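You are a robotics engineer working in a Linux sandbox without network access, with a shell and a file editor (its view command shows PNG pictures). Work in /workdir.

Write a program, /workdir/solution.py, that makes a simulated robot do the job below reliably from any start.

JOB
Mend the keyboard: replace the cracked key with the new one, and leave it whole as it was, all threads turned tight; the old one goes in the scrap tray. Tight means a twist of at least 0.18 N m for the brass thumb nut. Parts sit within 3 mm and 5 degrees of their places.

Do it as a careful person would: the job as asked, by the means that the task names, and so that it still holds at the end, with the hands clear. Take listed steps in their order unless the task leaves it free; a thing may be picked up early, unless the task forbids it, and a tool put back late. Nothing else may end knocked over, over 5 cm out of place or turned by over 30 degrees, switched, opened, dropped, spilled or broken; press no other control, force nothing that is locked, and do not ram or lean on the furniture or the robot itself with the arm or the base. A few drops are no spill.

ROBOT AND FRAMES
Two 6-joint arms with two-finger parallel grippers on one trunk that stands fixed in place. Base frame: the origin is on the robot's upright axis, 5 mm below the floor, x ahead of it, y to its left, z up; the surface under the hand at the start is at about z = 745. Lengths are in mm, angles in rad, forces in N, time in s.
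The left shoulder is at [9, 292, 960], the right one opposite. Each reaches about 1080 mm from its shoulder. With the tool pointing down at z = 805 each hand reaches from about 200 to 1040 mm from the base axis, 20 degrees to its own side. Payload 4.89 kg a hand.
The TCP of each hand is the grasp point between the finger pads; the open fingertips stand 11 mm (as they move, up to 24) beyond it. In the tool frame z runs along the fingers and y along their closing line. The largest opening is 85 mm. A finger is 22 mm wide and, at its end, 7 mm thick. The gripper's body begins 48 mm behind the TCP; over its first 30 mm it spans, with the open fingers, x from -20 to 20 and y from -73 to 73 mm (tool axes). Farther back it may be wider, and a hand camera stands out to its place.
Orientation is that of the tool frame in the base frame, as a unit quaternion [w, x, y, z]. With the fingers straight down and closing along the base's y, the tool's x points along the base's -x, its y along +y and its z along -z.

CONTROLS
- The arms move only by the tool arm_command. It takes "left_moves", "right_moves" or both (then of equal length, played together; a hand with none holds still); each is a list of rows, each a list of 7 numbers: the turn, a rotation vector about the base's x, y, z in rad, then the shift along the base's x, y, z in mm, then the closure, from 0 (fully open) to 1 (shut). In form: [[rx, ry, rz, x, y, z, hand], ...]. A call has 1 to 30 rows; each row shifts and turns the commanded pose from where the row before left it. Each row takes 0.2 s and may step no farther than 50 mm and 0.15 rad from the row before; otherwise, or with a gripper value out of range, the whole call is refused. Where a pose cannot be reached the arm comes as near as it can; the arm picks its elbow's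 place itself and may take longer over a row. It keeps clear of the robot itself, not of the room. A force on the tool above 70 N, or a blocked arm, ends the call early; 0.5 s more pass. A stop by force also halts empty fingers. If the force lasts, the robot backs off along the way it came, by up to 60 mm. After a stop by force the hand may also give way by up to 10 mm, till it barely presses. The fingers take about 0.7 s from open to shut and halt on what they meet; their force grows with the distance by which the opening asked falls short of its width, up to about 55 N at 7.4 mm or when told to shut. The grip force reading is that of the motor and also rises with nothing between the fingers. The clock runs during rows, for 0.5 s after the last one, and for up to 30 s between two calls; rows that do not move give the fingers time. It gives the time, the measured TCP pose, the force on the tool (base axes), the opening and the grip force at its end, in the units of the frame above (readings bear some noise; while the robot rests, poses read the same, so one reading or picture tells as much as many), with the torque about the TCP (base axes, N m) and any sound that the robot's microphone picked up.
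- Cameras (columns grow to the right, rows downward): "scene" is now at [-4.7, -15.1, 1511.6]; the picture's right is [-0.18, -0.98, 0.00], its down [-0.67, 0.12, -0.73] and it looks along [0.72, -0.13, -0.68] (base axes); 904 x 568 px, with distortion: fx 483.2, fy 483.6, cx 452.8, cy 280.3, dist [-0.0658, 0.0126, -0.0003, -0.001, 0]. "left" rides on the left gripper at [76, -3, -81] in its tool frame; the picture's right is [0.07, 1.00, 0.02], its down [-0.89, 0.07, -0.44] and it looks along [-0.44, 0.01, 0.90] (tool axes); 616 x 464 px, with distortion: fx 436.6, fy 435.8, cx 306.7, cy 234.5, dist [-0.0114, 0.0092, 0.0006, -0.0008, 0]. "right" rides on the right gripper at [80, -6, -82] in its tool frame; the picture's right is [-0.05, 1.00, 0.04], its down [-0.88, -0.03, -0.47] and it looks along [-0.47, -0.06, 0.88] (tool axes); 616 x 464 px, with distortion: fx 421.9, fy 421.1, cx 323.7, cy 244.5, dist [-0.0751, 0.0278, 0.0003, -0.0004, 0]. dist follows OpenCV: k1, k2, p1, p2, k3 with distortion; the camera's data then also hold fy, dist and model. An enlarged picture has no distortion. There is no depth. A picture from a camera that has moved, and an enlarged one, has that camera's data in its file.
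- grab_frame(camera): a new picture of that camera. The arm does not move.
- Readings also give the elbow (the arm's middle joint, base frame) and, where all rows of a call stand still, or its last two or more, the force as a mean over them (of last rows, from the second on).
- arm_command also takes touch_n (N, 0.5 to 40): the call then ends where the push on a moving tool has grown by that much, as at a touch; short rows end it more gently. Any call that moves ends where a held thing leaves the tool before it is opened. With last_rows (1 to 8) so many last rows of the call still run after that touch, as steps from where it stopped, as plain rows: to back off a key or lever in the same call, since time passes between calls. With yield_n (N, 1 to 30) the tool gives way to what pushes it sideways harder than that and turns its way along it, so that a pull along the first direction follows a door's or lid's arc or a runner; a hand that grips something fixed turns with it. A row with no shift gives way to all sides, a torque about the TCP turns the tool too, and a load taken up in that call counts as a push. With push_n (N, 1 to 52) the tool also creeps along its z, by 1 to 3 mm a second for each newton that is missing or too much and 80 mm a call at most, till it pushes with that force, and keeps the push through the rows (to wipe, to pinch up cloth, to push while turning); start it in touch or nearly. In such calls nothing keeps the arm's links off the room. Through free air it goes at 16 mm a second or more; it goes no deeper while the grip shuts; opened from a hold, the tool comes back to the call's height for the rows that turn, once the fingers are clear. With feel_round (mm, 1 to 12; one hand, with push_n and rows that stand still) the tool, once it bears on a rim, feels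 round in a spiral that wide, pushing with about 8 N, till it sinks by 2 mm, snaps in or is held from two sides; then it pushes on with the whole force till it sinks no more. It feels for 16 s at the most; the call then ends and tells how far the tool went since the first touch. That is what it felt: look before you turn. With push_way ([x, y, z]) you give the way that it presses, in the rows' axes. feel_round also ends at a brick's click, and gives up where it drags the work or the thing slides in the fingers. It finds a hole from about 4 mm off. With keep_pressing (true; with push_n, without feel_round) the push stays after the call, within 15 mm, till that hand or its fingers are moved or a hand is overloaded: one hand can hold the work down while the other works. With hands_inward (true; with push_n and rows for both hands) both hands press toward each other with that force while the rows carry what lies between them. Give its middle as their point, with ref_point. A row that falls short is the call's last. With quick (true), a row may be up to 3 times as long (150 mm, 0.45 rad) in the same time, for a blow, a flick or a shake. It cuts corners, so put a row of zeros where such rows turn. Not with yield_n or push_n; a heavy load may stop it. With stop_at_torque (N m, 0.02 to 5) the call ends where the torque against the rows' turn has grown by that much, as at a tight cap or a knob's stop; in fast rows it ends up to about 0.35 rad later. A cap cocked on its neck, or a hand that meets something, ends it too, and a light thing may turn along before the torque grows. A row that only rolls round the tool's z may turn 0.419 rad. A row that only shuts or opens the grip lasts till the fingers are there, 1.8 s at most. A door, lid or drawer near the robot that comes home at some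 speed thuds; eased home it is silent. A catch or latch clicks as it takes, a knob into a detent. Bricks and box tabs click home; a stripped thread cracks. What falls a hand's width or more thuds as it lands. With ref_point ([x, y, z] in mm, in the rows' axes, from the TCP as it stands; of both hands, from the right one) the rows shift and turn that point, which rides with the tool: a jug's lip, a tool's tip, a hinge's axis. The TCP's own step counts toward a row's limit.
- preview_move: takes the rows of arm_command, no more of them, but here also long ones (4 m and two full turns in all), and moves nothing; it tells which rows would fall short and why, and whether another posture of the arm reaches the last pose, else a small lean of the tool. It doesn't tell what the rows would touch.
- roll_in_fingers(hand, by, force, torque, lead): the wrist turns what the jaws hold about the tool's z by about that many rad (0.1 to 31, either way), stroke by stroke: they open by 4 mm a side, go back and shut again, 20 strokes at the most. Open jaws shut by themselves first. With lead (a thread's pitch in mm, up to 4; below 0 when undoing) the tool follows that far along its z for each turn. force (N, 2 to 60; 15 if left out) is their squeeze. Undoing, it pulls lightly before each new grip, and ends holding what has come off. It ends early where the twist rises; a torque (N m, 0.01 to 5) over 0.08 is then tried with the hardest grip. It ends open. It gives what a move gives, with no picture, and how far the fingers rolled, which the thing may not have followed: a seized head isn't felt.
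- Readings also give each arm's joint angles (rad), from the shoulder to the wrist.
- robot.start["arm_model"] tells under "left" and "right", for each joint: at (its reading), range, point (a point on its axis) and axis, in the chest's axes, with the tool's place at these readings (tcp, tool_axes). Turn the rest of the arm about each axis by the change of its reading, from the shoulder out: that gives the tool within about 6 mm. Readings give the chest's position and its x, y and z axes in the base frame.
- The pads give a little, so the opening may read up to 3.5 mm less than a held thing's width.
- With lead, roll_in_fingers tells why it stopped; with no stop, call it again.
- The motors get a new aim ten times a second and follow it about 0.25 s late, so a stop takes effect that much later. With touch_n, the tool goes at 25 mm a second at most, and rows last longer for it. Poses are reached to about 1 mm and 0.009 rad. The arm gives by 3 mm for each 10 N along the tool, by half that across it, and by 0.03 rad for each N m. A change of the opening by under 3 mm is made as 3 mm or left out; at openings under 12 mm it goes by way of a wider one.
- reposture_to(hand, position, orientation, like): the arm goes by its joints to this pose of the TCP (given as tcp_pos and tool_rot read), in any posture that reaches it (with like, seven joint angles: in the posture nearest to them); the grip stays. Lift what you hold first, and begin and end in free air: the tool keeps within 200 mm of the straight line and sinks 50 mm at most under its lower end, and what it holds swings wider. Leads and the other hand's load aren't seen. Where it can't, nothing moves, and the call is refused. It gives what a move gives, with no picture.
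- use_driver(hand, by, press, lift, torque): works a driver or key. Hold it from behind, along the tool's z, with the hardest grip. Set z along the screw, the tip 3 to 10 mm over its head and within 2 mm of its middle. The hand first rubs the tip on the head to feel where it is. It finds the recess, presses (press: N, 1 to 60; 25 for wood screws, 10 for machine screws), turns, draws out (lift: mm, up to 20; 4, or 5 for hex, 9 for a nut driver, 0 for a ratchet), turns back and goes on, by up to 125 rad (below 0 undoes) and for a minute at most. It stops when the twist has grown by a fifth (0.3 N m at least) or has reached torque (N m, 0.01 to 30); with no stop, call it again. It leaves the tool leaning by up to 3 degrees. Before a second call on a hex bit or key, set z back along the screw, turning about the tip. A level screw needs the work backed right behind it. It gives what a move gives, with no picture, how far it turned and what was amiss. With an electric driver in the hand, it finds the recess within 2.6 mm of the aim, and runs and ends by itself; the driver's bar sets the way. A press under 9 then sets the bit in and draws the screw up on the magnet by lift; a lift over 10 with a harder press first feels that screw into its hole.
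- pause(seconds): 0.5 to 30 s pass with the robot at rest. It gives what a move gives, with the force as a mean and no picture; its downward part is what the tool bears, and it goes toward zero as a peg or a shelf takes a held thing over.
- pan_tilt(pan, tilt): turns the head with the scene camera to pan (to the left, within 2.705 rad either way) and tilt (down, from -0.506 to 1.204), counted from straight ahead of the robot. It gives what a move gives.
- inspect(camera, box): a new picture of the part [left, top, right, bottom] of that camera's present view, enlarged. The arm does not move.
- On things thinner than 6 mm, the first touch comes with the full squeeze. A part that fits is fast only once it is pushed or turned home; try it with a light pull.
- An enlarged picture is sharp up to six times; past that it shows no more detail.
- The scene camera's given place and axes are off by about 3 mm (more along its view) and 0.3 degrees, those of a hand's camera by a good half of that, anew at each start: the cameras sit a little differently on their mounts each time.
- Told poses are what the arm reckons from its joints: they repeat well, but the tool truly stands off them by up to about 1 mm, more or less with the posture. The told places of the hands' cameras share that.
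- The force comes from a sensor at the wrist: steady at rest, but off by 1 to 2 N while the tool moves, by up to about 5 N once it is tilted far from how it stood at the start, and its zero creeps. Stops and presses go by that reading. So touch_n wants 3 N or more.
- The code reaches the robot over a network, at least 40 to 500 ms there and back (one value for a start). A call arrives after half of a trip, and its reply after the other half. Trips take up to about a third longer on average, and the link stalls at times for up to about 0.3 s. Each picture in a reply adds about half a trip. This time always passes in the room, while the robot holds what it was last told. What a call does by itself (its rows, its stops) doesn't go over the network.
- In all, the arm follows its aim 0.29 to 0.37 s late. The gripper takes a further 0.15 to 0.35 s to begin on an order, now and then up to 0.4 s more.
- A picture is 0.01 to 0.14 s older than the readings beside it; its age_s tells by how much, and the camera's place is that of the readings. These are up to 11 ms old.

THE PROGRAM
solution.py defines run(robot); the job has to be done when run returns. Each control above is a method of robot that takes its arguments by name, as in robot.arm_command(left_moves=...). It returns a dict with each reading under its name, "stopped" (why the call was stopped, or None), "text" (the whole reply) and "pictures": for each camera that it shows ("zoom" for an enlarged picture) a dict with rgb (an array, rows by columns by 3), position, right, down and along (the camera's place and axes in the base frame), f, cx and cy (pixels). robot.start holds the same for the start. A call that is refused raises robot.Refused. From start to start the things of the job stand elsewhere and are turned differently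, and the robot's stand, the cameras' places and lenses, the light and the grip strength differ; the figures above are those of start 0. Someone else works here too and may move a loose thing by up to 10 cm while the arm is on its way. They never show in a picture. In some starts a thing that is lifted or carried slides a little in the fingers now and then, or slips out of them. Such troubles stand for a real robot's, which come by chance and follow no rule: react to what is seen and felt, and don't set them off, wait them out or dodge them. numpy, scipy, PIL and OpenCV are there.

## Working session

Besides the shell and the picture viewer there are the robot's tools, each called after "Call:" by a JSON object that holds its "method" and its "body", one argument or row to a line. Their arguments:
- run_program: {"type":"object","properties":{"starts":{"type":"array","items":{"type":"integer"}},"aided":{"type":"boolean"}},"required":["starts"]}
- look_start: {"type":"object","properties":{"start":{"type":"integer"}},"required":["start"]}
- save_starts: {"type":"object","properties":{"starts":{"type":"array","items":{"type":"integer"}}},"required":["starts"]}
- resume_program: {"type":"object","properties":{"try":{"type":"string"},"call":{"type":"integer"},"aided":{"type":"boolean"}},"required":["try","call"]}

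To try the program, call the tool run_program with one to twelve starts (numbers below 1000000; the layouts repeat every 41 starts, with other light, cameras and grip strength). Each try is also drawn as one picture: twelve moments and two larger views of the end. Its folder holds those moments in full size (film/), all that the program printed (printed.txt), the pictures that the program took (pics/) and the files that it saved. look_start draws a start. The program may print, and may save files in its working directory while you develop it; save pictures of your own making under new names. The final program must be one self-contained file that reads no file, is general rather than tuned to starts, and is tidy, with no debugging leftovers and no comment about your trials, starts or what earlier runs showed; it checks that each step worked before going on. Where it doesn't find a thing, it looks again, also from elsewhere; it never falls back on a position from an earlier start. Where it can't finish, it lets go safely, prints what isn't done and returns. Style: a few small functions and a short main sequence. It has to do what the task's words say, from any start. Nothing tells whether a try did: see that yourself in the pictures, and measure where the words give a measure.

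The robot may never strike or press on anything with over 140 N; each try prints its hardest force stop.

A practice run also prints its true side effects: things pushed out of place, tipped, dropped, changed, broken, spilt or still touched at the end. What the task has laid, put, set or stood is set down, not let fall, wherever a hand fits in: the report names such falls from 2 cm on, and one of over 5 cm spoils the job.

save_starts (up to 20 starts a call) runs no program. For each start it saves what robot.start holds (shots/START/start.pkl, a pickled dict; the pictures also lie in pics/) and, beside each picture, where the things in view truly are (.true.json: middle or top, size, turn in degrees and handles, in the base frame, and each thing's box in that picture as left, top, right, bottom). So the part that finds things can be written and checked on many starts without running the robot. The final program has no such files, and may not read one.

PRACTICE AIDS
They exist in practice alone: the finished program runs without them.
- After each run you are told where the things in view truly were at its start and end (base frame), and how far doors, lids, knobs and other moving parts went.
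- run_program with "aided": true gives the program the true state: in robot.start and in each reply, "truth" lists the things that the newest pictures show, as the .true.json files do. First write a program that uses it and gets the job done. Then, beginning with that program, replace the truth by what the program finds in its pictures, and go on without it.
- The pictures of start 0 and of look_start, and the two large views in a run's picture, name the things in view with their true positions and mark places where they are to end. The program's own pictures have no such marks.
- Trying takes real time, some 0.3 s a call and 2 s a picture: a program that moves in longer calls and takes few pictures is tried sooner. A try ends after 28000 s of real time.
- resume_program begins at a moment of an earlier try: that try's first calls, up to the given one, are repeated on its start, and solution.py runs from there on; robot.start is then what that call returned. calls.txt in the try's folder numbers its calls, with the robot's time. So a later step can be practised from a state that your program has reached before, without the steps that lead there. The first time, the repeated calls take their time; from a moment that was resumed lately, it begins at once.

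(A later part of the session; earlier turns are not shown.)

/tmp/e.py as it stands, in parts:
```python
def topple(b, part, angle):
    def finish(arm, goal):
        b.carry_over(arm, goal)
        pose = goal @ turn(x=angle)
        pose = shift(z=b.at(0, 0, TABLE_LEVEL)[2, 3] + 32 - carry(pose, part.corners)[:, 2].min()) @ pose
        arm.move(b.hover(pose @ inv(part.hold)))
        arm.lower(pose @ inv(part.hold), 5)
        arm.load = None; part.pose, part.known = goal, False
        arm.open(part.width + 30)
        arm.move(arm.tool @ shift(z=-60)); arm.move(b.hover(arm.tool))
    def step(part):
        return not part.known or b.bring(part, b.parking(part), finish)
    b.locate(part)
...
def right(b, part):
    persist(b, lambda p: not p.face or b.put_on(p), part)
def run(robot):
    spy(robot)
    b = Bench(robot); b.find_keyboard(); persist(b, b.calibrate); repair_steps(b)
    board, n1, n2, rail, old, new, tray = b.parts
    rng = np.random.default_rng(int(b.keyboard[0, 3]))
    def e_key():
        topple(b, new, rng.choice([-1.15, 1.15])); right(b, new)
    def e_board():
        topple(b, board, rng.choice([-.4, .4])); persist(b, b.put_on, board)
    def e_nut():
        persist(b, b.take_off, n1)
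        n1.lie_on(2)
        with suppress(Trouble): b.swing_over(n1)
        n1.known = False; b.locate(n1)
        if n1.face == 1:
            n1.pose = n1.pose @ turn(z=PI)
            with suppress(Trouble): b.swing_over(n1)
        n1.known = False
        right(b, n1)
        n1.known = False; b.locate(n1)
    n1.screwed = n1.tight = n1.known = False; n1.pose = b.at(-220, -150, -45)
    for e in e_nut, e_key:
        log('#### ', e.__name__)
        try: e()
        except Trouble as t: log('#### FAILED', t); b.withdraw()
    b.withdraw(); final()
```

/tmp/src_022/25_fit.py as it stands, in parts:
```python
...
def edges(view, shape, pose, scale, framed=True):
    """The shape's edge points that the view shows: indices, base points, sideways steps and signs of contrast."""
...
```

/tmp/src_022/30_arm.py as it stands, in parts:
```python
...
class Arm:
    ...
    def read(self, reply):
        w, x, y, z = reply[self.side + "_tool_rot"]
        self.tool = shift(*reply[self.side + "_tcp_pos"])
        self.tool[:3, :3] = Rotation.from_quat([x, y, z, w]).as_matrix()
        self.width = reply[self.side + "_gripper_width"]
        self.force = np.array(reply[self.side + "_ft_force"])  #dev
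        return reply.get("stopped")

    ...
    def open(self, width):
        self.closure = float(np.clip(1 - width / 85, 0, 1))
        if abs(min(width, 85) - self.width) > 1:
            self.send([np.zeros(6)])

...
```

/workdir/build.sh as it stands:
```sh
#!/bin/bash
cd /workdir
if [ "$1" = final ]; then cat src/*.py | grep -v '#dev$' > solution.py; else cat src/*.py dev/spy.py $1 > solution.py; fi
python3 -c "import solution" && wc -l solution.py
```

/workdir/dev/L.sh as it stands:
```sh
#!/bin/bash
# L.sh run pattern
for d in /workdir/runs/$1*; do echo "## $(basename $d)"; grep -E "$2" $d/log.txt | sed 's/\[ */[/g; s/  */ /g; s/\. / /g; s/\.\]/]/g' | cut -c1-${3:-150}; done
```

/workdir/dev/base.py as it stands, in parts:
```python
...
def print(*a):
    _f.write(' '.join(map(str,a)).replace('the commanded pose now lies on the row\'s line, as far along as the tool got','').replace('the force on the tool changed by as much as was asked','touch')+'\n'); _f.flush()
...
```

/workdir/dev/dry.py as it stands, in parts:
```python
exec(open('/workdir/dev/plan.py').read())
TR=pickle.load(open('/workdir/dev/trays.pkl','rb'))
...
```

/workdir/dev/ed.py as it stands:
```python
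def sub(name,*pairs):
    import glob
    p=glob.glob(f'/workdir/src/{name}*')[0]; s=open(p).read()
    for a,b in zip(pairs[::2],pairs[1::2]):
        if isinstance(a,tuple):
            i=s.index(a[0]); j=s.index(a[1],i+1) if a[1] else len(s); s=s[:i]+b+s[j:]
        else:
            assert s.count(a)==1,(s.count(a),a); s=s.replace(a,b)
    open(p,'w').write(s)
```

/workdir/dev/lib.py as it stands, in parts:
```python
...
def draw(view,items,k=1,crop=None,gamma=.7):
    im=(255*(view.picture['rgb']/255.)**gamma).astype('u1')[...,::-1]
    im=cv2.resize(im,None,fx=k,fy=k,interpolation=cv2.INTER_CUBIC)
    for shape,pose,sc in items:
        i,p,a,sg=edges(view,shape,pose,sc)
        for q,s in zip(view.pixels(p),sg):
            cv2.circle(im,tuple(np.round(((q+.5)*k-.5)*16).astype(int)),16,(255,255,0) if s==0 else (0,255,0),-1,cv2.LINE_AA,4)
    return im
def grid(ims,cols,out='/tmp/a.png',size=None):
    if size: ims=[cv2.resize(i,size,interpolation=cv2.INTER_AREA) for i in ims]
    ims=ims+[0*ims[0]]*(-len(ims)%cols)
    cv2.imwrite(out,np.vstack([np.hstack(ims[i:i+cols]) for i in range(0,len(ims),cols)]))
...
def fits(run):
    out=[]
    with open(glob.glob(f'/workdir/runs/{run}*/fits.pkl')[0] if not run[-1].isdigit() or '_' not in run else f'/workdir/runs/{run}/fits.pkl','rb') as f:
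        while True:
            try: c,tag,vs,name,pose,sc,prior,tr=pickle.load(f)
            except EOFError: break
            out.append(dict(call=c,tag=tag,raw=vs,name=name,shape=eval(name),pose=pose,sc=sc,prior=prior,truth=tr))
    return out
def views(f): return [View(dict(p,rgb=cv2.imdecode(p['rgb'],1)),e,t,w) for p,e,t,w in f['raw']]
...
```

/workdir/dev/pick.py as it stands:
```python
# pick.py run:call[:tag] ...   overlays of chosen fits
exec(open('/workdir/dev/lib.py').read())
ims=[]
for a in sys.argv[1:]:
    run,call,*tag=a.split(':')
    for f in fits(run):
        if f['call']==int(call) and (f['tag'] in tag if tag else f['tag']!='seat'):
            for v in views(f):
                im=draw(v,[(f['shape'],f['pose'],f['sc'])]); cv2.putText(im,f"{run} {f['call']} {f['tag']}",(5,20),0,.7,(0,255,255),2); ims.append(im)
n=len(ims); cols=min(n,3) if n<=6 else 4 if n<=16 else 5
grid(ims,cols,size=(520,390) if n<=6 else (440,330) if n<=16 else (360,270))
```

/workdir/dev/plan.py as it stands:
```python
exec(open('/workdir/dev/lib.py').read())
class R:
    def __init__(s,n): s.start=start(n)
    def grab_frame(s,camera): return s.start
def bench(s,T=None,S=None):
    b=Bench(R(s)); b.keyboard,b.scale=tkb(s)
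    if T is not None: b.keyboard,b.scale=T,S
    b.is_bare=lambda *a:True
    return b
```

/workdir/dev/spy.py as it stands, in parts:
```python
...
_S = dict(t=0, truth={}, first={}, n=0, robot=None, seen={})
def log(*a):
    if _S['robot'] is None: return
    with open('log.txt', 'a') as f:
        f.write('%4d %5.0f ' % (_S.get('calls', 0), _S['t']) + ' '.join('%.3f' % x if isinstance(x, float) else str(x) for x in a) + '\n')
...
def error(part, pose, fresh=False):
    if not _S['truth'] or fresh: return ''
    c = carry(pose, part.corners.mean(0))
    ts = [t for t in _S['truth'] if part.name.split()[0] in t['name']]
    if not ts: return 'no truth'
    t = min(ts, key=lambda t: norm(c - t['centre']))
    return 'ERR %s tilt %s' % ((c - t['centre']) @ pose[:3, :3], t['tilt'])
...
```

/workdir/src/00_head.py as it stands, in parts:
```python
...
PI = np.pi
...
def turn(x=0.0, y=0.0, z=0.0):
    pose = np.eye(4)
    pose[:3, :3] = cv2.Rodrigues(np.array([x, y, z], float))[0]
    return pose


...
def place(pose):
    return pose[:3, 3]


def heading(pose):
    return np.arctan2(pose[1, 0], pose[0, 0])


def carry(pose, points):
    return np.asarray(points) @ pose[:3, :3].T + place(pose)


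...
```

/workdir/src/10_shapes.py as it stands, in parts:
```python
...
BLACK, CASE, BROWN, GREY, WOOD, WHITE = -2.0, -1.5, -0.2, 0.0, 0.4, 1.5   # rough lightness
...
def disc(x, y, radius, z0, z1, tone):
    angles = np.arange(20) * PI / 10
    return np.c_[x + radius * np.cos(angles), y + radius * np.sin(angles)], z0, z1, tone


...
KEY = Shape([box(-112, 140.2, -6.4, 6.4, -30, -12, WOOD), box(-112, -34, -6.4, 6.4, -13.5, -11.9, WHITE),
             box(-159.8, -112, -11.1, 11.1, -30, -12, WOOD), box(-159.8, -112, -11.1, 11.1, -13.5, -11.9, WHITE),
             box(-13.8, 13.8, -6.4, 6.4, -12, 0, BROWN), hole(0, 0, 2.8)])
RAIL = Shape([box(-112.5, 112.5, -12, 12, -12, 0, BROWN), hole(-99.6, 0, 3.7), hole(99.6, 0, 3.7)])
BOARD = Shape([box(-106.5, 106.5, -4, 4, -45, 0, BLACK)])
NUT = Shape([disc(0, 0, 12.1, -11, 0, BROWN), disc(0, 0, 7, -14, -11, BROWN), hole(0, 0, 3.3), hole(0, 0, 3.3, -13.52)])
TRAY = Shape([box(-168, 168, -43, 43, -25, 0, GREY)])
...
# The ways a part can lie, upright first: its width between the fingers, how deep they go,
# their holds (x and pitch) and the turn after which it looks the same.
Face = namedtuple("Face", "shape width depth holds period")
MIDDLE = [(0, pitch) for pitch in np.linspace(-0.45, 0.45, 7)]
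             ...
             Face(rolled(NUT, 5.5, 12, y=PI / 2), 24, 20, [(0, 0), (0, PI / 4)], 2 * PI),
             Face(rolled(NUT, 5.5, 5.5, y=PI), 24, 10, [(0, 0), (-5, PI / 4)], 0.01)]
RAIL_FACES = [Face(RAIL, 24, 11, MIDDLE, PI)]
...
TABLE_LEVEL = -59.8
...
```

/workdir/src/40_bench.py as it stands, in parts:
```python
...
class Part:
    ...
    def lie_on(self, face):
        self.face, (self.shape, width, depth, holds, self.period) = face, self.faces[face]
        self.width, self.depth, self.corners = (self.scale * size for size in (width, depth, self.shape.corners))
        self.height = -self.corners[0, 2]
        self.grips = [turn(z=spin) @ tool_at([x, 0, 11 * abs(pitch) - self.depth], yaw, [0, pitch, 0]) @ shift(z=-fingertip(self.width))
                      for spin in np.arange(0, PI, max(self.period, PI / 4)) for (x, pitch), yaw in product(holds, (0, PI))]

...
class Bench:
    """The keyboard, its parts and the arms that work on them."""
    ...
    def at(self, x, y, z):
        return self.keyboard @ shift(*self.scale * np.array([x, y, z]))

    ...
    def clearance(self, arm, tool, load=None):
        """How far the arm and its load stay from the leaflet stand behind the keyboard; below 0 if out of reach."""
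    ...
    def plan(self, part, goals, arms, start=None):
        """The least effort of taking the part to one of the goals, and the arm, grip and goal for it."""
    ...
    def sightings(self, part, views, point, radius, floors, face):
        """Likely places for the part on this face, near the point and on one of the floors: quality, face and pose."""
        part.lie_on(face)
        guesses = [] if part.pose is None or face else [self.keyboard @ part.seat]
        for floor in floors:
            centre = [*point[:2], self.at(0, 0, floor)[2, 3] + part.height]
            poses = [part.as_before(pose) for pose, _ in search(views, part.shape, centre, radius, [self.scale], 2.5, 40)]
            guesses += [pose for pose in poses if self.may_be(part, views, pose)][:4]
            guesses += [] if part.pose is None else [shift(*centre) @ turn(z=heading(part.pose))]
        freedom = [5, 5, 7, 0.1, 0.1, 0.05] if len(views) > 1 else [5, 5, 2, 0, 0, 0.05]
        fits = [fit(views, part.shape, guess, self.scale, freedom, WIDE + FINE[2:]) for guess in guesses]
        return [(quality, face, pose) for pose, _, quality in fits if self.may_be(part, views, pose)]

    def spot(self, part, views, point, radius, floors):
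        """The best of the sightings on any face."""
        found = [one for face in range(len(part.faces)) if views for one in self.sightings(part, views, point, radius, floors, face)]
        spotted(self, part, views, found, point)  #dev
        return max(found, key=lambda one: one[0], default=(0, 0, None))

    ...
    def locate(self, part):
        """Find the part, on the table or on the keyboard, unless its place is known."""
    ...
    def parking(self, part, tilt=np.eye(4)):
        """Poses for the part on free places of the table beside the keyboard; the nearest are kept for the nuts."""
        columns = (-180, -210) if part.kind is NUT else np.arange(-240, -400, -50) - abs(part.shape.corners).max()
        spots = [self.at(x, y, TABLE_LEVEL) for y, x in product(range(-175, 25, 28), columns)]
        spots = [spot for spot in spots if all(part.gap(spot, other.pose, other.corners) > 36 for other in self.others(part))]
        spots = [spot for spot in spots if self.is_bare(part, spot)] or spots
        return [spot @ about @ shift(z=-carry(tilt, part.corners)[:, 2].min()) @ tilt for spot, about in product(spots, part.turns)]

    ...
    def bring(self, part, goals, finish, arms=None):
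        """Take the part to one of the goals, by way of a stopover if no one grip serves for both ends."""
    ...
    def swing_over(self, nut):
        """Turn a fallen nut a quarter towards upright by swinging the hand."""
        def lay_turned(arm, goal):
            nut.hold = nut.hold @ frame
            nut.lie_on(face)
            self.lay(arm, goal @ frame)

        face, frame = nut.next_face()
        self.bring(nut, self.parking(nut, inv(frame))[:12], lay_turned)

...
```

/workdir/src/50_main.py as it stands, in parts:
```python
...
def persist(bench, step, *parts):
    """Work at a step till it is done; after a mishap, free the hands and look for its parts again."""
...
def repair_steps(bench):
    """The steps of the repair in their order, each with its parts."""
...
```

View /tmp/a.png

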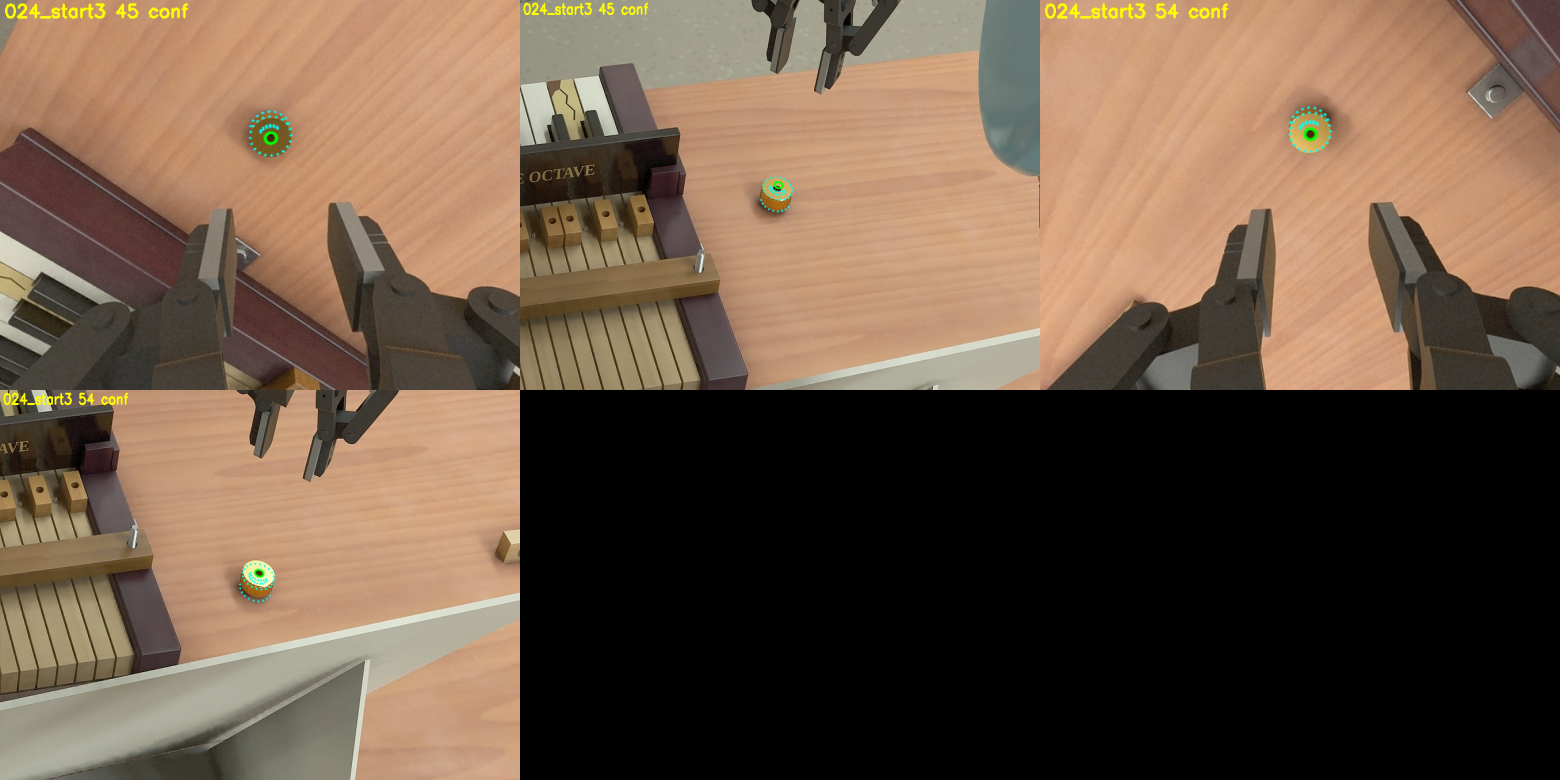

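```bash
cd /workdir && cat > /tmp/p.py <<'EOF'
exec(open('/workdir/dev/ed.py').read())
sub('40', 'inv(frame))[:12]', 'inv(frame))[::5]')
sub('10', 'disc(0, 0, 7, -14, -11, BROWN)', 'disc(0, 0, 7, -14, -11, GREY)')
s=open('/tmp/e.py').read()
i=s.index("        n1.lie_on(2)"); j=s.index("        right(b, n1)")
s=s[:i]+'''        n1.lie_on(2)
        persist(b, lambda p: p.face != 2 or b.swing_over(p), n1)
        n1.known = False; b.locate(n1)
        if n1.face == 1:
            n1.pose = n1.pose @ turn(z=PI); n1.likeness = 0.2
            persist(b, lambda p: p.face != 1 or b.swing_over(p), n1)
        n1.known = False; n1.likeness = 0.4
        b.locate(n1)
        if n1.face == 0: n1.lie_on(2)
'''+s[j:]
s=s.replace("    for e in e_nut, e_key:","    new.pose = b.at(-560, 0, -30)\n    for e in e_nut, e_key:")
open('/tmp/e.py','w').write(s)
EOF
python3 /tmp/p.py && ./build.sh /tmp/e.py; cat > dev/respot.py <<'EOF'
# respot.py run[:call] ... : run Bench.spot again on saved close views
exec(open('/workdir/dev/plan.py').read())
def respot(run,f):
    s=int(run.split('start')[1]); b=bench(s); F=fits(run) if not isinstance(f['prior'],dict) else None
    pr=f['prior']
    if F:
        b.keyboard=[x for x in F if x['tag']=='cal'][0]['pose']; b.scale=f['sc']; repair_steps(b)
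        for p in b.parts: p.known=False
        part=b.parts[dict(NUT=2,BOARD=0,RAIL=3,KEY=5,TRAY=6)[f['name']]]; point=pr
    else:
        b.keyboard,b.scale=pr['kb'],f['sc']; repair_steps(b); point=pr['point']; part=b.parts[pr['index']]
        for p,(n,face,pose,known) in zip(b.parts,pr['parts']): p.lie_on(face); p.pose,p.known=pose,known
    return b,part,views(f),point
def spotted(b,part,vs,found,point):
    if not found: return print('nothing')
    q,face,pose=max(found,key=lambda f:f[0]); part.lie_on(face)
    print(part.name,'face',face,place(inv(b.keyboard)@pose).round(),'%.2f |'%heading(inv(b.keyboard)@pose),' '.join('%.2f'%max([0]+[f[0] for f in found if f[1]==k]) for k in range(len(part.faces))),error(part,pose),flush=True)
    IMS.extend(draw(v,[(part.shape,pose,b.scale)]) for v in vs)
IMS=[]
if __name__=='__main__':
  for a in sys.argv[1:]:
    run,*call=a.split(':')
    for f in fits(run):
        if f['tag']=='spot' and len(f['raw'])>1 and (f['call']==int(call[0]) if call else f['name']!='TRAY'):
            b,part,vs,point=respot(run,f); _S['truth']=f['truth']; print(run,f['call'],end=' ')
            handled = part.pose is not None and abs(carry(inv(b.keyboard), point)[0]) < 180
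            b.spot(part,vs,point,125,[TABLE_LEVEL + 3, -30, -12, 0, 14] if handled else [TABLE_LEVEL + 3])
  grid(IMS[:12],3,size=(520,390))
EOF
time python3 dev/respot.py 022_start12 019_start7 022_start5
```

```text
1167 solution.py
022_start12 139 new key face 0 [ 221. -108.  -17.] -1.69 | 0.66 0.31 0.39 ERR [-0.67 -0.94  0.03] tilt 0
022_start12 213 thumb nut face 2 [ 60. -34.  -2.] 0.01 | 0.71 0.44 0.71 ERR [-0.27  0.48 -1.17] tilt 180
019_start7 72 thumb nut face 2 [-188.    1.  -48.] -0.00 | 0.60 0.52 0.72 ERR [-92.05  -0.24 -64.35] tilt 0
019_start7 147 new key face 0 [187.   6. -22.] 1.38 | 0.61 0.31 0.28 ERR [-0.8   0.48 -0.78] tilt 4
022_start5 132 new key face 0 [168. -73. -30.] 1.46 | 0.55 0.30 0.32 ERR [0.76 0.51 1.92] tilt 0
022_start5 151 new key face 0 [167. -75. -30.] 1.46 | 0.55 0.38 0.33 ERR [0.34 0.47 1.59] tilt 0
real	0m20.932s
user	0m20.350s
sys	0m0.884s
```

Call:
{"method": "resume_program", "body": {
  "try": "023_start3",
  "call": 199,
  "aided": true
}}

```text
start 3: the program ran to its end; ended at 1109 s after 110 calls; force stops 0; side effects: wk scrap was pushed out of place; wk d was dropped, not set down; picture: runs/025_start3/film.png
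truly, at the start (base frame, mm): c piano key middle [795.0, -196.0, 790.0], turned 97.0 degrees; c sharp piano key middle [767.0, -189.0, 790.0], turned 97.0 degrees; new key middle [720.0, 69.0, 766.0], turned 109.0 degrees; d sharp piano key middle [763.0, -159.0, 790.0], turned 97.0 degrees; e piano key middle [790.0, -145.0, 790.0], turned 97.0 degrees; f piano key middle [787.0, -120.0, 790.0], turned 97.0 degrees; f sharp piano key middle [758.0, -114.0, 790.0], turned 97.0 degrees; g piano key middle [784.0, -95.0, 790.0], turned 97.0 degrees; g sharp piano key middle [755.0, -86.0, 790.0], turned 97.0 degrees; a piano key middle [781.0, -70.0, 790.0], turned 97.0 degrees; a sharp piano key middle [751.0, -57.0, 790.0], turned 97.0 degrees; b piano key middle [778.0, -45.0, 790.0], turned 97.0 degrees; key stop rail middle [705.0, -129.0, 806.0], turned 97.0 degrees; name board middle [806.0, -118.0, 824.0], turned 97.0 degrees; brass thumb nut middle [718.0, -237.0, 820.0], turned 97.0 degrees; brass thumb nut middle [693.0, -22.0, 820.0], turned 97.0 degrees
truly, at the end (base frame, mm): c piano key middle [795.0, -196.0, 790.0], turned 97.0 degrees; c sharp piano key middle [767.0, -189.0, 790.0], turned 97.0 degrees; new key middle [746.0, -746.0, 757.0], turned 9.0 degrees; d sharp piano key middle [763.0, -159.0, 790.0], turned 97.0 degrees; e piano key middle [790.0, -145.0, 790.0], turned 97.0 degrees; f piano key middle [787.0, -120.0, 790.0], turned 97.0 degrees; f sharp piano key middle [758.0, -114.0, 790.0], turned 97.0 degrees; g piano key middle [784.0, -95.0, 790.0], turned 97.0 degrees; g sharp piano key middle [755.0, -86.0, 790.0], turned 97.0 degrees; a piano key middle [781.0, -70.0, 790.0], turned 97.0 degrees; a sharp piano key middle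 [751.0, -57.0, 790.0], turned 97.0 degrees; b piano key middle [778.0, -45.0, 790.0], turned 97.0 degrees; key stop rail middle [705.0, -129.0, 806.0], turned 97.0 degrees; name board middle [807.0, -120.0, 824.0], turned 97.0 degrees; brass thumb nut middle [860.0, -342.0, 749.0], turned 6.0 degrees; brass thumb nut middle [693.0, -22.0, 820.0], turned 97.0 degrees
```

```bash
cd /workdir; dev/L.sh 025 'TROUBLE|spotted|SOUND|####|== bring|confirm|lower|STOP|END' 170
```

```text
## 025_start3
 35 898 #### e_nut
 41 914 spotted thumb nut 3 face 0 [-228.9 -129.3 -49.3] -0.002 0.78 0.36 0.53 ERR [-0.2 -0.7 0.5] tilt 0
 41 914 == bring thumb nut right lean [0 -0 0] to [-228 -7.6 -53 ]
 45 926 confirm thumb nut 0.390 moved [-0 -0 0 -0 0.9 0.3] ERR [-0.2 0.2 4.1] tilt 0
 45 926 !! TROUBLE the thumb nut is not where it was
 52 944 spotted thumb nut 3 face 0 [-229 -129.2 -49.4] -0.003 0.81 0.40 0.52 ERR [-0.6 -0.2 0.4] tilt 0
 58 962 spotted thumb nut 3 face 0 [-229.1 -129.2 -49.1] -0.004 0.79 0.43 0.52 ERR [-0.9 -0.3 0.7] tilt 0
 64 980 spotted thumb nut 3 face 0 [-229 -129.5 -49.3] -0.006 0.78 0.39 0.53 ERR [-0.6 -0.4 0.6] tilt 0
 64 980 == bring thumb nut right lean [0 -0 0] to [-228 -7.6 -53 ]
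 68 992 confirm thumb nut 0.350 moved [-0 -0 -0 0.2 1.3 0.4] ERR [-0.4 0.9 4.2] tilt 0
 68 992 !! TROUBLE the thumb nut is not where it was
 75 1009 spotted thumb nut 3 face 0 [-228.9 -129.3 -49.6] -0.007 0.76 0.43 0.50 ERR [-0.5 -0.5 0.2] tilt 0
 81 1027 spotted thumb nut 3 face 0 [-228.9 -129.4 -49.9] -0.013 0.78 0.41 0.53 ERR [-0.5 -0.5 -0 ] tilt 0
 81 1027 #### e_key
 88 1046 spotted new key 3 face 0 [-604.8 -2.9 -32.1] -0.024 0.61 0.26 0.23 ERR [-1.8 -0.5 1.1] tilt 0
 88 1046 == bring new key right lean [-0 -0 0] to [-596.9 22.8 -32.4]
 92 1059 confirm new key 0.580 moved [-0 0 -0.3 0.7 0.1 1.4] ERR [-1.1 -0.4 2.5] tilt 0
 94 1068 lower 1.300 [0.7 -0.7 0.1] 22.500
 98 1079 STOP stopped in row 7 (right hand): the arm was blocked (upper arm on something outside); the commanded pose is now the measured one
 99 1081 STOP stopped in row 3 (right hand): the arm was blocked (upper arm on something outside); the commanded pose is now the measured one
 99 1081 lower 88.900 [0.2 -1.1 0 ] 14.100
 109 1101 spotted new key 3 face 0 [-608 30.5 -32.8] 0.039 0.61 0.24 0.28 ERR [-1.6 -0.2 0.5] tilt 0
 110 1109 END cpu 43.387
```

```bash
cd /workdir && grep 'confirm thumb' runs/019_start7/log.txt | sed 's/  */ /g' | cut -c1-130; ls runs/025_start3/film; python3 - <<'EOF'
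import cv2,glob,numpy as np
F=sorted(glob.glob('/workdir/runs/025_start3/film/*'))
ims=[cv2.resize(cv2.imread(f),(452,284)) for f in F[:12]]
cv2.imwrite('/tmp/a.png',np.vstack([np.hstack(ims[i:i+3]) for i in range(0,12,3)]))
EOF
```

```text
 54 144 confirm thumb nut 0.780 moved [ 0. 0. -0. -0.2 0.8 -0.3] ERR [-0.3 0.7 0.1] tilt 0
 76 346 confirm thumb nut 0.750 moved [ 0. 0. -0. 0.4 0.5 0.6] ERR [ 0.2 -0.3 1. ] tilt 0
 90 530 confirm thumb nut 0.740 moved [ 3.2 7.1 0.1 -1.8 0.7 -2.5] ERR [ -78.8 -167.6 -65.2] tilt 0
 206 773 confirm thumb nut 0.520 moved [-0. -0. -0. -0.3 -0.2 0. ] ERR [-33.2 86.4 -63.3] tilt 0
 213 791 confirm thumb nut 0.520 moved [ 0.1 16.2 -0. 0.4 0.3 -1. ] ERR [ 0.4 0.3 -1.6] tilt 178
 225 943 confirm thumb nut 0.570 moved [ 4.3 -5.8 0.1 -0.7 -0.9 2. ] ERR [-0.8 -0.8 2.4] tilt 180
 228 948 confirm thumb nut 0.770 moved [-0. 0. -0. 0. -0.2 -0.1] ERR [-1.6 -0. -2.3] tilt 0
 234 965 confirm thumb nut 0.790 moved [ 0.2 67.8 -0.1 -0.7 0.4 1. ] ERR [-2.7 0.5 -2.7] tilt 0
 246 1118 confirm thumb nut 0.730 moved [ 3.2 4.3 -0.3 1.2 0.1 2.1] ERR [ 0.9 -0.7 2.5] tilt 0
00_799s.png
01_812s.png
02_812s.png
03_856s.png
04_905s.png
05_905s.png
06_953s.png
07_953s.png
08_1004s.png
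09_1059s.png
10_1059s.png
11_1109s.png
```

View /tmp/a.png

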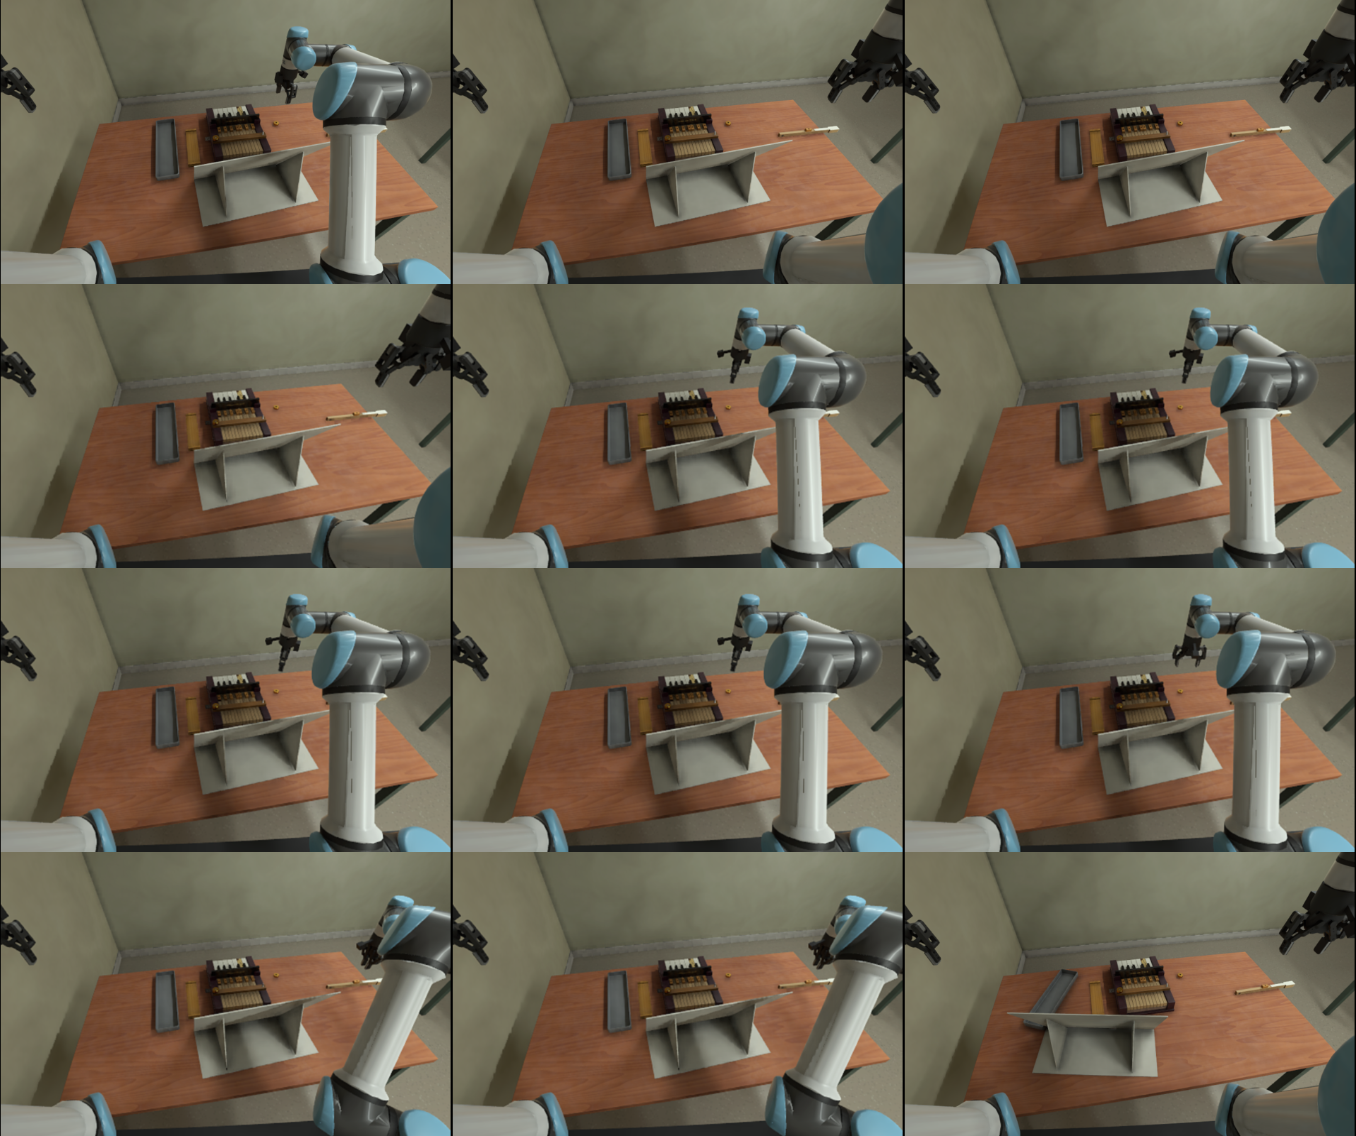

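```bash
cd /workdir && cat > /tmp/p.py <<'EOF'
exec(open('/workdir/dev/ed.py').read())
sub('10', '''# their holds (x and pitch) and the turn after which it looks the same.
Face = namedtuple("Face", "shape width depth holds period")''', '''# their holds (x and pitch), the turn after which it looks the same, and an allowance for faint edges.
Face = namedtuple("Face", "shape width depth holds period favour", defaults=[1])''',
'(-5, PI / 4)], 0.01)]', '(-5, PI / 4)], 0.01, favour=1.2)]')
sub('40', 'holds, self.period) =', 'holds, self.period, self.favour) =', 'return [(quality, face, pose) for', 'return [(part.favour * quality, face, pose) for')
s=open('/tmp/e.py').read()
s=s.replace("        n1.lie_on(2)\n        persist","        n1.lie_on(2); n1.likeness = 0.2\n        persist")
s=s.replace("for e in e_nut, e_key:","for e in (e_nut,) if heading(b.keyboard) > 0 else (e_key, e_nut):").replace("new.pose = b.at(-560, 0, -30)","new.pose = b.at(150, -90, 30) @ turn(z=-1.3)")
s=s.replace("        pose = goal @ turn(x=angle)\n","        pose = max((goal @ turn(x=a) for a in (angle, -angle)), key=lambda p: -p[:3, 2] @ b.keyboard[:3, 1]); log('#### clearance', b.clearance(arm, pose @ inv(part.hold)))\n")
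s=s.replace("b.bring(part, b.parking(part), finish)","b.bring(part, b.parking(part)[-24:], finish)")
open('/tmp/e.py','w').write(s)
EOF
python3 /tmp/p.py && ./build.sh /tmp/e.py
```

```text
1167 solution.py
```

Call:
{"method": "resume_program", "body": {
  "try": "023_start3",
  "call": 199,
  "aided": true
}}

```text
start 3: the program ran to its end; ended at 1085 s after 100 calls; force stops 0; side effects: none; picture: runs/026_start3/film.png
truly, at the start (base frame, mm): c piano key middle [795.0, -196.0, 790.0], turned 97.0 degrees; c sharp piano key middle [767.0, -189.0, 790.0], turned 97.0 degrees; new key middle [720.0, 69.0, 766.0], turned 109.0 degrees; d sharp piano key middle [763.0, -159.0, 790.0], turned 97.0 degrees; e piano key middle [790.0, -145.0, 790.0], turned 97.0 degrees; f piano key middle [787.0, -120.0, 790.0], turned 97.0 degrees; f sharp piano key middle [758.0, -114.0, 790.0], turned 97.0 degrees; g piano key middle [784.0, -95.0, 790.0], turned 97.0 degrees; g sharp piano key middle [755.0, -86.0, 790.0], turned 97.0 degrees; a piano key middle [781.0, -70.0, 790.0], turned 97.0 degrees; a sharp piano key middle [751.0, -57.0, 790.0], turned 97.0 degrees; b piano key middle [778.0, -45.0, 790.0], turned 97.0 degrees; key stop rail middle [705.0, -129.0, 806.0], turned 97.0 degrees; name board middle [806.0, -118.0, 824.0], turned 97.0 degrees; brass thumb nut middle [718.0, -237.0, 820.0], turned 97.0 degrees; brass thumb nut middle [693.0, -22.0, 820.0], turned 97.0 degrees
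truly, at the end (base frame, mm): c piano key middle [795.0, -196.0, 790.0], turned 97.0 degrees; c sharp piano key middle [767.0, -189.0, 790.0], turned 97.0 degrees; new key middle [778.0, -739.0, 757.0], turned 5.0 degrees; d sharp piano key middle [763.0, -159.0, 790.0], turned 97.0 degrees; e piano key middle [790.0, -145.0, 790.0], turned 97.0 degrees; f piano key middle [787.0, -120.0, 790.0], turned 97.0 degrees; f sharp piano key middle [758.0, -114.0, 790.0], turned 97.0 degrees; g piano key middle [784.0, -95.0, 790.0], turned 97.0 degrees; g sharp piano key middle [755.0, -86.0, 790.0], turned 97.0 degrees; a piano key middle [781.0, -70.0, 790.0], turned 97.0 degrees; a sharp piano key middle [751.0, -57.0, 790.0], turned 97.0 degrees; b piano key middle [778.0, -45.0, 790.0], turned 97.0 degrees; key stop rail middle [705.0, -129.0, 806.0], turned 97.0 degrees; name board middle [807.0, -120.0, 824.0], turned 97.0 degrees; brass thumb nut middle [741.0, -355.0, 749.0], turned 7.0 degrees; brass thumb nut middle [693.0, -22.0, 820.0], turned 97.0 degrees
```

Call:
{"method": "resume_program", "body": {
  "try": "023_start12",
  "call": 190,
  "aided": true
}}

```text
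start 12: the program ran to its end; ended at 1439 s after 228 calls; force stops 0; side effects: none; picture: runs/027_start12/film.png
truly, at the start (base frame, mm): c piano key middle [488.0, 198.0, 776.0], turned -76.0 degrees; c sharp piano key middle [514.0, 196.0, 776.0], turned -76.0 degrees; new key middle [532.0, -88.0, 759.0], turned 97.0 degrees; d sharp piano key middle [521.0, 170.0, 776.0], turned -76.0 degrees; e piano key middle [499.0, 156.0, 776.0], turned -76.0 degrees; f piano key middle [505.0, 134.0, 776.0], turned -76.0 degrees; f sharp piano key middle [530.0, 133.0, 776.0], turned -76.0 degrees; g piano key middle [510.0, 113.0, 776.0], turned -76.0 degrees; g sharp piano key middle [537.0, 108.0, 776.0], turned -76.0 degrees; a piano key middle [516.0, 91.0, 776.0], turned -76.0 degrees; a sharp piano key middle [543.0, 84.0, 776.0], turned -76.0 degrees; b piano key middle [521.0, 70.0, 776.0], turned -76.0 degrees; key stop rail middle [574.0, 152.0, 790.0], turned -76.0 degrees; name board middle [488.0, 130.0, 805.0], turned -76.0 degrees; brass thumb nut middle [550.0, 243.0, 802.0], turned -76.0 degrees; brass thumb nut middle [597.0, 61.0, 802.0], turned -76.0 degrees
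truly, at the end (base frame, mm): c piano key middle [488.0, 198.0, 776.0], turned -76.0 degrees; c sharp piano key middle [514.0, 196.0, 776.0], turned -76.0 degrees; new key middle [553.0, -25.0, 743.0], turned 120.0 degrees; d sharp piano key middle [521.0, 170.0, 776.0], turned -76.0 degrees; e piano key middle [499.0, 156.0, 776.0], turned -76.0 degrees; f piano key middle [505.0, 134.0, 776.0], turned -76.0 degrees; f sharp piano key middle [530.0, 133.0, 776.0], turned -76.0 degrees; g piano key middle [510.0, 113.0, 776.0], turned -76.0 degrees; g sharp piano key middle [537.0, 108.0, 776.0], turned -76.0 degrees; a piano key middle [516.0, 91.0, 776.0], turned -76.0 degrees; a sharp piano key middle [543.0, 84.0, 776.0], turned -76.0 degrees; b piano key middle [521.0, 70.0, 776.0], turned -76.0 degrees; key stop rail middle [574.0, 152.0, 790.0], turned -76.0 degrees; name board middle [488.0, 131.0, 805.0], turned -76.0 degrees; brass thumb nut middle [497.0, 307.0, 745.0], turned -167.0 degrees; brass thumb nut middle [597.0, 61.0, 802.0], turned -76.0 degrees
```

```bash
cd /workdir; dev/L.sh '02[67]' 'TROUBLE|spotted|SOUND|####|== bring|confirm|lower|STOP|END' 150
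```

```text
## 026_start3
 35 896 #### e_nut
 41 913 spotted thumb nut 3 face 0 [-228.9 -129.3 -48.9] -0.004 0.77 0.39 0.60 ERR [-0.6 -0.6 0.4] tilt 0
 41 913 == bring thumb nut right lean [0 -0 0] to [-227.7 -7.6 -52.9]
 45 925 confirm thumb nut 0.370 moved [-0 0 0 -0.2 0.9 0.1] ERR [-0.7 0.4 3.8] tilt 0
 49 938 lower -0.100 [0.4 -0.7 0.3] 33.600
 53 954 lower 14.500 [0.4 -0.5 1 ] 26.000
 57 960 confirm thumb nut 0.460 moved [2 -2.9 -0.1 -0.4 -1.2 0.5] ERR [-0 0.1 0.2] tilt 0
 57 960 == bring thumb nut right lean [0.8 0.1 -0 ] to [-233.6 -7.6 -52 ]
 60 966 confirm thumb nut 0.270 moved [0 -0 0 -0 -0.4 1.3] ERR [-0.1 -0.3 1.4] tilt 0
 61 972 lower 26.400 [-1.1 -0.9 0.9] 34.000
 61 972 !! TROUBLE the fingers met something over the thumb nut
 70 996 spotted thumb nut 3 face 0 [-228 -8.7 -48.9] -0.001 0.75 0.34 0.60 ERR [-0.2 0.4 0.4] tilt 0
 76 1014 spotted thumb nut 3 face 0 [-228.2 -8.7 -49.4] -0.001 0.75 0.40 0.60 ERR [-0.5 0.1 -0.1] tilt 0
 82 1032 spotted thumb nut 3 face 0 [-228 -8.7 -49.3] -0.001 0.75 0.34 0.61 ERR [-0.2 0.3 0.1] tilt 0
 82 1032 == bring thumb nut right lean [0 -0 0] to [-227.7 -7.6 -52.9]
 86 1044 confirm thumb nut 0.340 moved [0 0 -0 0.3 0 0.1] ERR [0.2 0.3 3.4] tilt 0
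 86 1044 !! TROUBLE the thumb nut is not where it was
 93 1061 spotted thumb nut 3 face 0 [-228 -8.7 -49.2] -0.002 0.76 0.38 0.59 ERR [-0.3 0.3 0.1] tilt 0
 99 1079 spotted thumb nut 3 face 0 [-228.2 -8.7 -48.9] -0.002 0.77 0.31 0.60 ERR [-0.4 0.3 0.5] tilt 0
 100 1084 END cpu 34.223
## 027_start12
 35 772 #### e_key
 41 788 spotted new key 3 face 1 [160.7 -71.7 -42.6] -1.487 0.36 0.62 0.51 ERR [-0.9 -0.4 -0.8] tilt 85
 41 788 #### FAILED the new key or its place is out of reach
 42 811 #### e_nut
 48 824 spotted thumb nut 3 face 0 [-206.1 -199 -42.8] -0.001 0.61 0.34 0.54 ERR [-0.5 0.3 0.8] tilt 0
 48 824 == bring thumb nut left lean [-0.8 -0.2 0 ] to [-174.7 -33 -45.2]
 53 836 confirm thumb nut 0.310 moved [0 0 0 0.5 -1 -0.5] ERR [-0 -0.7 3.2] tilt 0
 55 845 lower 0.500 [-2.3 -1 7.4] 30.400
 59 862 lower 10.800 [2.5 1.8 0.8] 22.900
 63 868 confirm thumb nut 0.470 moved [0.5 3.7 3.6 0.1 -2.7 -1.1] ERR [-1.9 -0.6 -1.1] tilt 90
 70 884 spotted thumb nut 3 face 2 [-68.6 -78.1 -4.9] -0.011 0.42 0.46 0.48 ERR [106.6 -40.2 20.3] tilt 90
 77 907 spotted thumb nut 3 face 2 [11.7 -98.7 23 ] -0.017 0.40 0.48 0.50 ERR [-81.2 -101.2 -3 ] tilt 0
 77 907 == bring thumb nut left lean [-0.2 0.8 0 ] to [-197.7 -164.8 -45.9]
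 81 931 confirm thumb nut 0.430 moved [0 0 0 -0.6 -1.2 0.9] ERR [-81.8 -102.4 -2.1] tilt 0
 85 939 lower 15.000 [0.9 3 3.2] 30.400
 85 939 !! TROUBLE the fingers met something over the thumb nut
 93 958 spotted thumb nut 3 face 2 [-29 -100.8 24.6] -0.037 0.41 0.44 0.51 ERR [-112.3 -104.6 42.5] tilt 0
 93 958 == bring thumb nut left lean [-0.2 0.8 0 ] to [-197.7 -164.8 -45.9]
 97 982 confirm thumb nut 0.440 moved [0 -0 -0 0 -1 -1.2] ERR [-112.3 -105.6 41.3] tilt 0
 100 988 lower 16.500 [0.7 2.7 3.4] 30.400
 100 988 !! TROUBLE the fingers met something over the thumb nut
 108 1007 spotted thumb nut 3 face 2 [-33.6 -100.5 23.7] -0.028 0.43 0.46 0.51 ERR [-116.1 -102.7 48.6] tilt 0
 108 1007 == bring thumb nut left lean [-0.2 0.8 0 ] to [-197.7 -164.8 -45.9]
 112 1030 confirm thumb nut 0.410 moved [-0 0 0 -0.2 -1 1 ] ERR [-116.3 -103.6 49.6] tilt 0
 114 1035 lower 16.000 [1.7 3.5 4.1] 30.400
 114 1035 !! TROUBLE the fingers met something over the thumb nut
 122 1054 spotted thumb nut 3 face 2 [17.5 -100.5 22.5] -0.033 0.46 0.46 0.53 ERR [-72.5 -103.2 15.4] tilt 0
 122 1054 == bring thumb nut left lean [-0.2 0.8 0 ] to [-197.7 -164.8 -45.9]
 126 1078 confirm thumb nut 0.440 moved [0 -0 -0 -1.1 -0.5 0 ] ERR [-73.6 -103.7 15.4] tilt 0
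 129 1084 lower 13.000 [1.8 2.4 3.8] 31.200
 129 1084 !! TROUBLE the fingers met something over the thumb nut
 137 1104 spotted thumb nut 3 face 2 [-53 -97.2 21.1] -0.085 0.44 0.46 0.49 ERR [133.4 -42.1 42.5] tilt 90
 137 1104 == bring thumb nut left lean [-0 -0 0] to [-197.7 -6.6 -45.9]
 141 1130 confirm thumb nut 0.410 moved [-0 -0 0 1 -1.4 -0.4] ERR [134.5 -43.5 42.1] tilt 90
 145 1140 lower 0.300 [4.7 2.3 2.7] 30.400
 146 1142 !! TROUBLE the fingers missed the thumb nut
 155 1161 spotted thumb nut 3 face 2 [-40.4 -100.8 24.8] -0.086 0.48 0.46 0.49 ERR [133.8 -57.4 63.7] tilt 90
 155 1161 == bring thumb nut left lean [-0.2 0.8 0 ] to [-197.7 -164.8 -45.9]
 159 1185 confirm thumb nut 0.290 moved [0 -0 -0 1.4 -1.2 -0.3] ERR [135.2 -58.6 63.4] tilt 90
 159 1185 !! TROUBLE the thumb nut is not where it was
 166 1204 spotted thumb nut 3 face 2 [-37.2 -101.8 27.4] -0.091 0.40 0.48 0.51 ERR [135.1 -54.9 72.5] tilt 90
 166 1204 == bring thumb nut left lean [-0.2 0.8 0 ] to [-197.7 -164.8 -45.9]
 170 1228 confirm thumb nut 0.370 moved [-0 -0 0 -0.6 0.2 0.3] ERR [134.6 -54.7 72.8] tilt 90
 170 1228 !! TROUBLE the thumb nut is not where it was
 177 1247 spotted thumb nut 3 face 2 [16.8 -100.6 23.3] -0.091 0.50 0.47 0.52 ERR [-67.1 -107.1 17.6] tilt 0
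 177 1247 == bring thumb nut left lean [-0.2 0.8 0 ] to [-197.7 -164.8 -45.9]
 181 1270 confirm thumb nut 0.390 moved [-0 0 0 -0.4 0.1 -0.9] ERR [-67.6 -107.1 16.7] tilt 0
 181 1270 !! TROUBLE the thumb nut is not where it was
 188 1289 spotted thumb nut 3 face 2 [17.6 -101.1 21.8] -0.077 0.44 0.45 0.49 ERR [-69.1 -107.5 -10 ] tilt 0
 188 1289 == bring thumb nut left lean [-0.2 0.8 0 ] to [-197.7 -164.8 -45.9]
 192 1313 confirm thumb nut 0.410 moved [0 -0 0 -0.2 0.8 -1 ] ERR [-69.4 -106.8 -10.9] tilt 0
 194 1317 lower 18.100 [2 2.5 3.4] 31.200
 194 1317 !! TROUBLE the fingers met something over the thumb nut
 202 1337 spotted thumb nut 3 face 2 [24.9 -99.9 23.4] -0.077 0.44 0.44 0.49 ERR [-61.9 -106.1 1.1] tilt 0
 202 1337 == bring thumb nut left lean [-0.2 0.8 0 ] to [-197.7 -164.8 -45.9]
 206 1360 confirm thumb nut 0.300 moved [-0 -0 -0 -0.4 0.8 -1.1] ERR [-62.4 -105.2 0 ] tilt 0
 206 1360 !! TROUBLE the thumb nut is not where it was
 213 1379 spotted thumb nut 3 face 2 [6.4 -99.8 22.6] -0.066 0.46 0.46 0.50 ERR [-79.5 -106.8 12.6] tilt 0
 213 1379 == bring thumb nut left lean [-0.2 0.8 0 ] to [-197.7 -164.8 -45.9]
 217 1403 confirm thumb nut 0.470 moved [0 0 -0 0.9 -0.7 -0.3] ERR [-78.5 -107.5 12.3] tilt 0
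 219 1408 lower 16.700 [1.7 3.2 3.4] 31.200
 219 1408 !! TROUBLE the fingers met something over the thumb nut
 227 1427 spotted thumb nut 3 face 1 [6.8 -99.3 14.1] -0.005 0.40 0.49 0.47 ERR [-87.9 -100.8 -6.5] tilt 0
 227 1427 !! TROUBLE the thumb nut or its place is out of reach
 227 1427 #### FAILED the thumb nut or its place is out of reach
 228 1438 END cpu 232.981
```

```bash
cd /workdir && python3 dev/pick.py 027_start12:41:spot 027_start12:70:spot 027_start12:63:conf 026_start3:60:conf 027_start12:81:conf; grep -E '^ +6[0-3] ' runs/026_start3/log.txt
```

```text
  60   966 look [ 0.  0. -0.  0.  0. -0.] [ 0.2  0.2 -0. ]
  60   966 confirm thumb nut 0.270 moved [ 0.  -0.   0.  -0.  -0.4  1.3] ERR [-0.1 -0.3  1.4] tilt 0
  61   972 lower 26.400 [-1.1 -0.9  0.9] 34.000
  61   972 !! TROUBLE the fingers met something over the thumb nut
```

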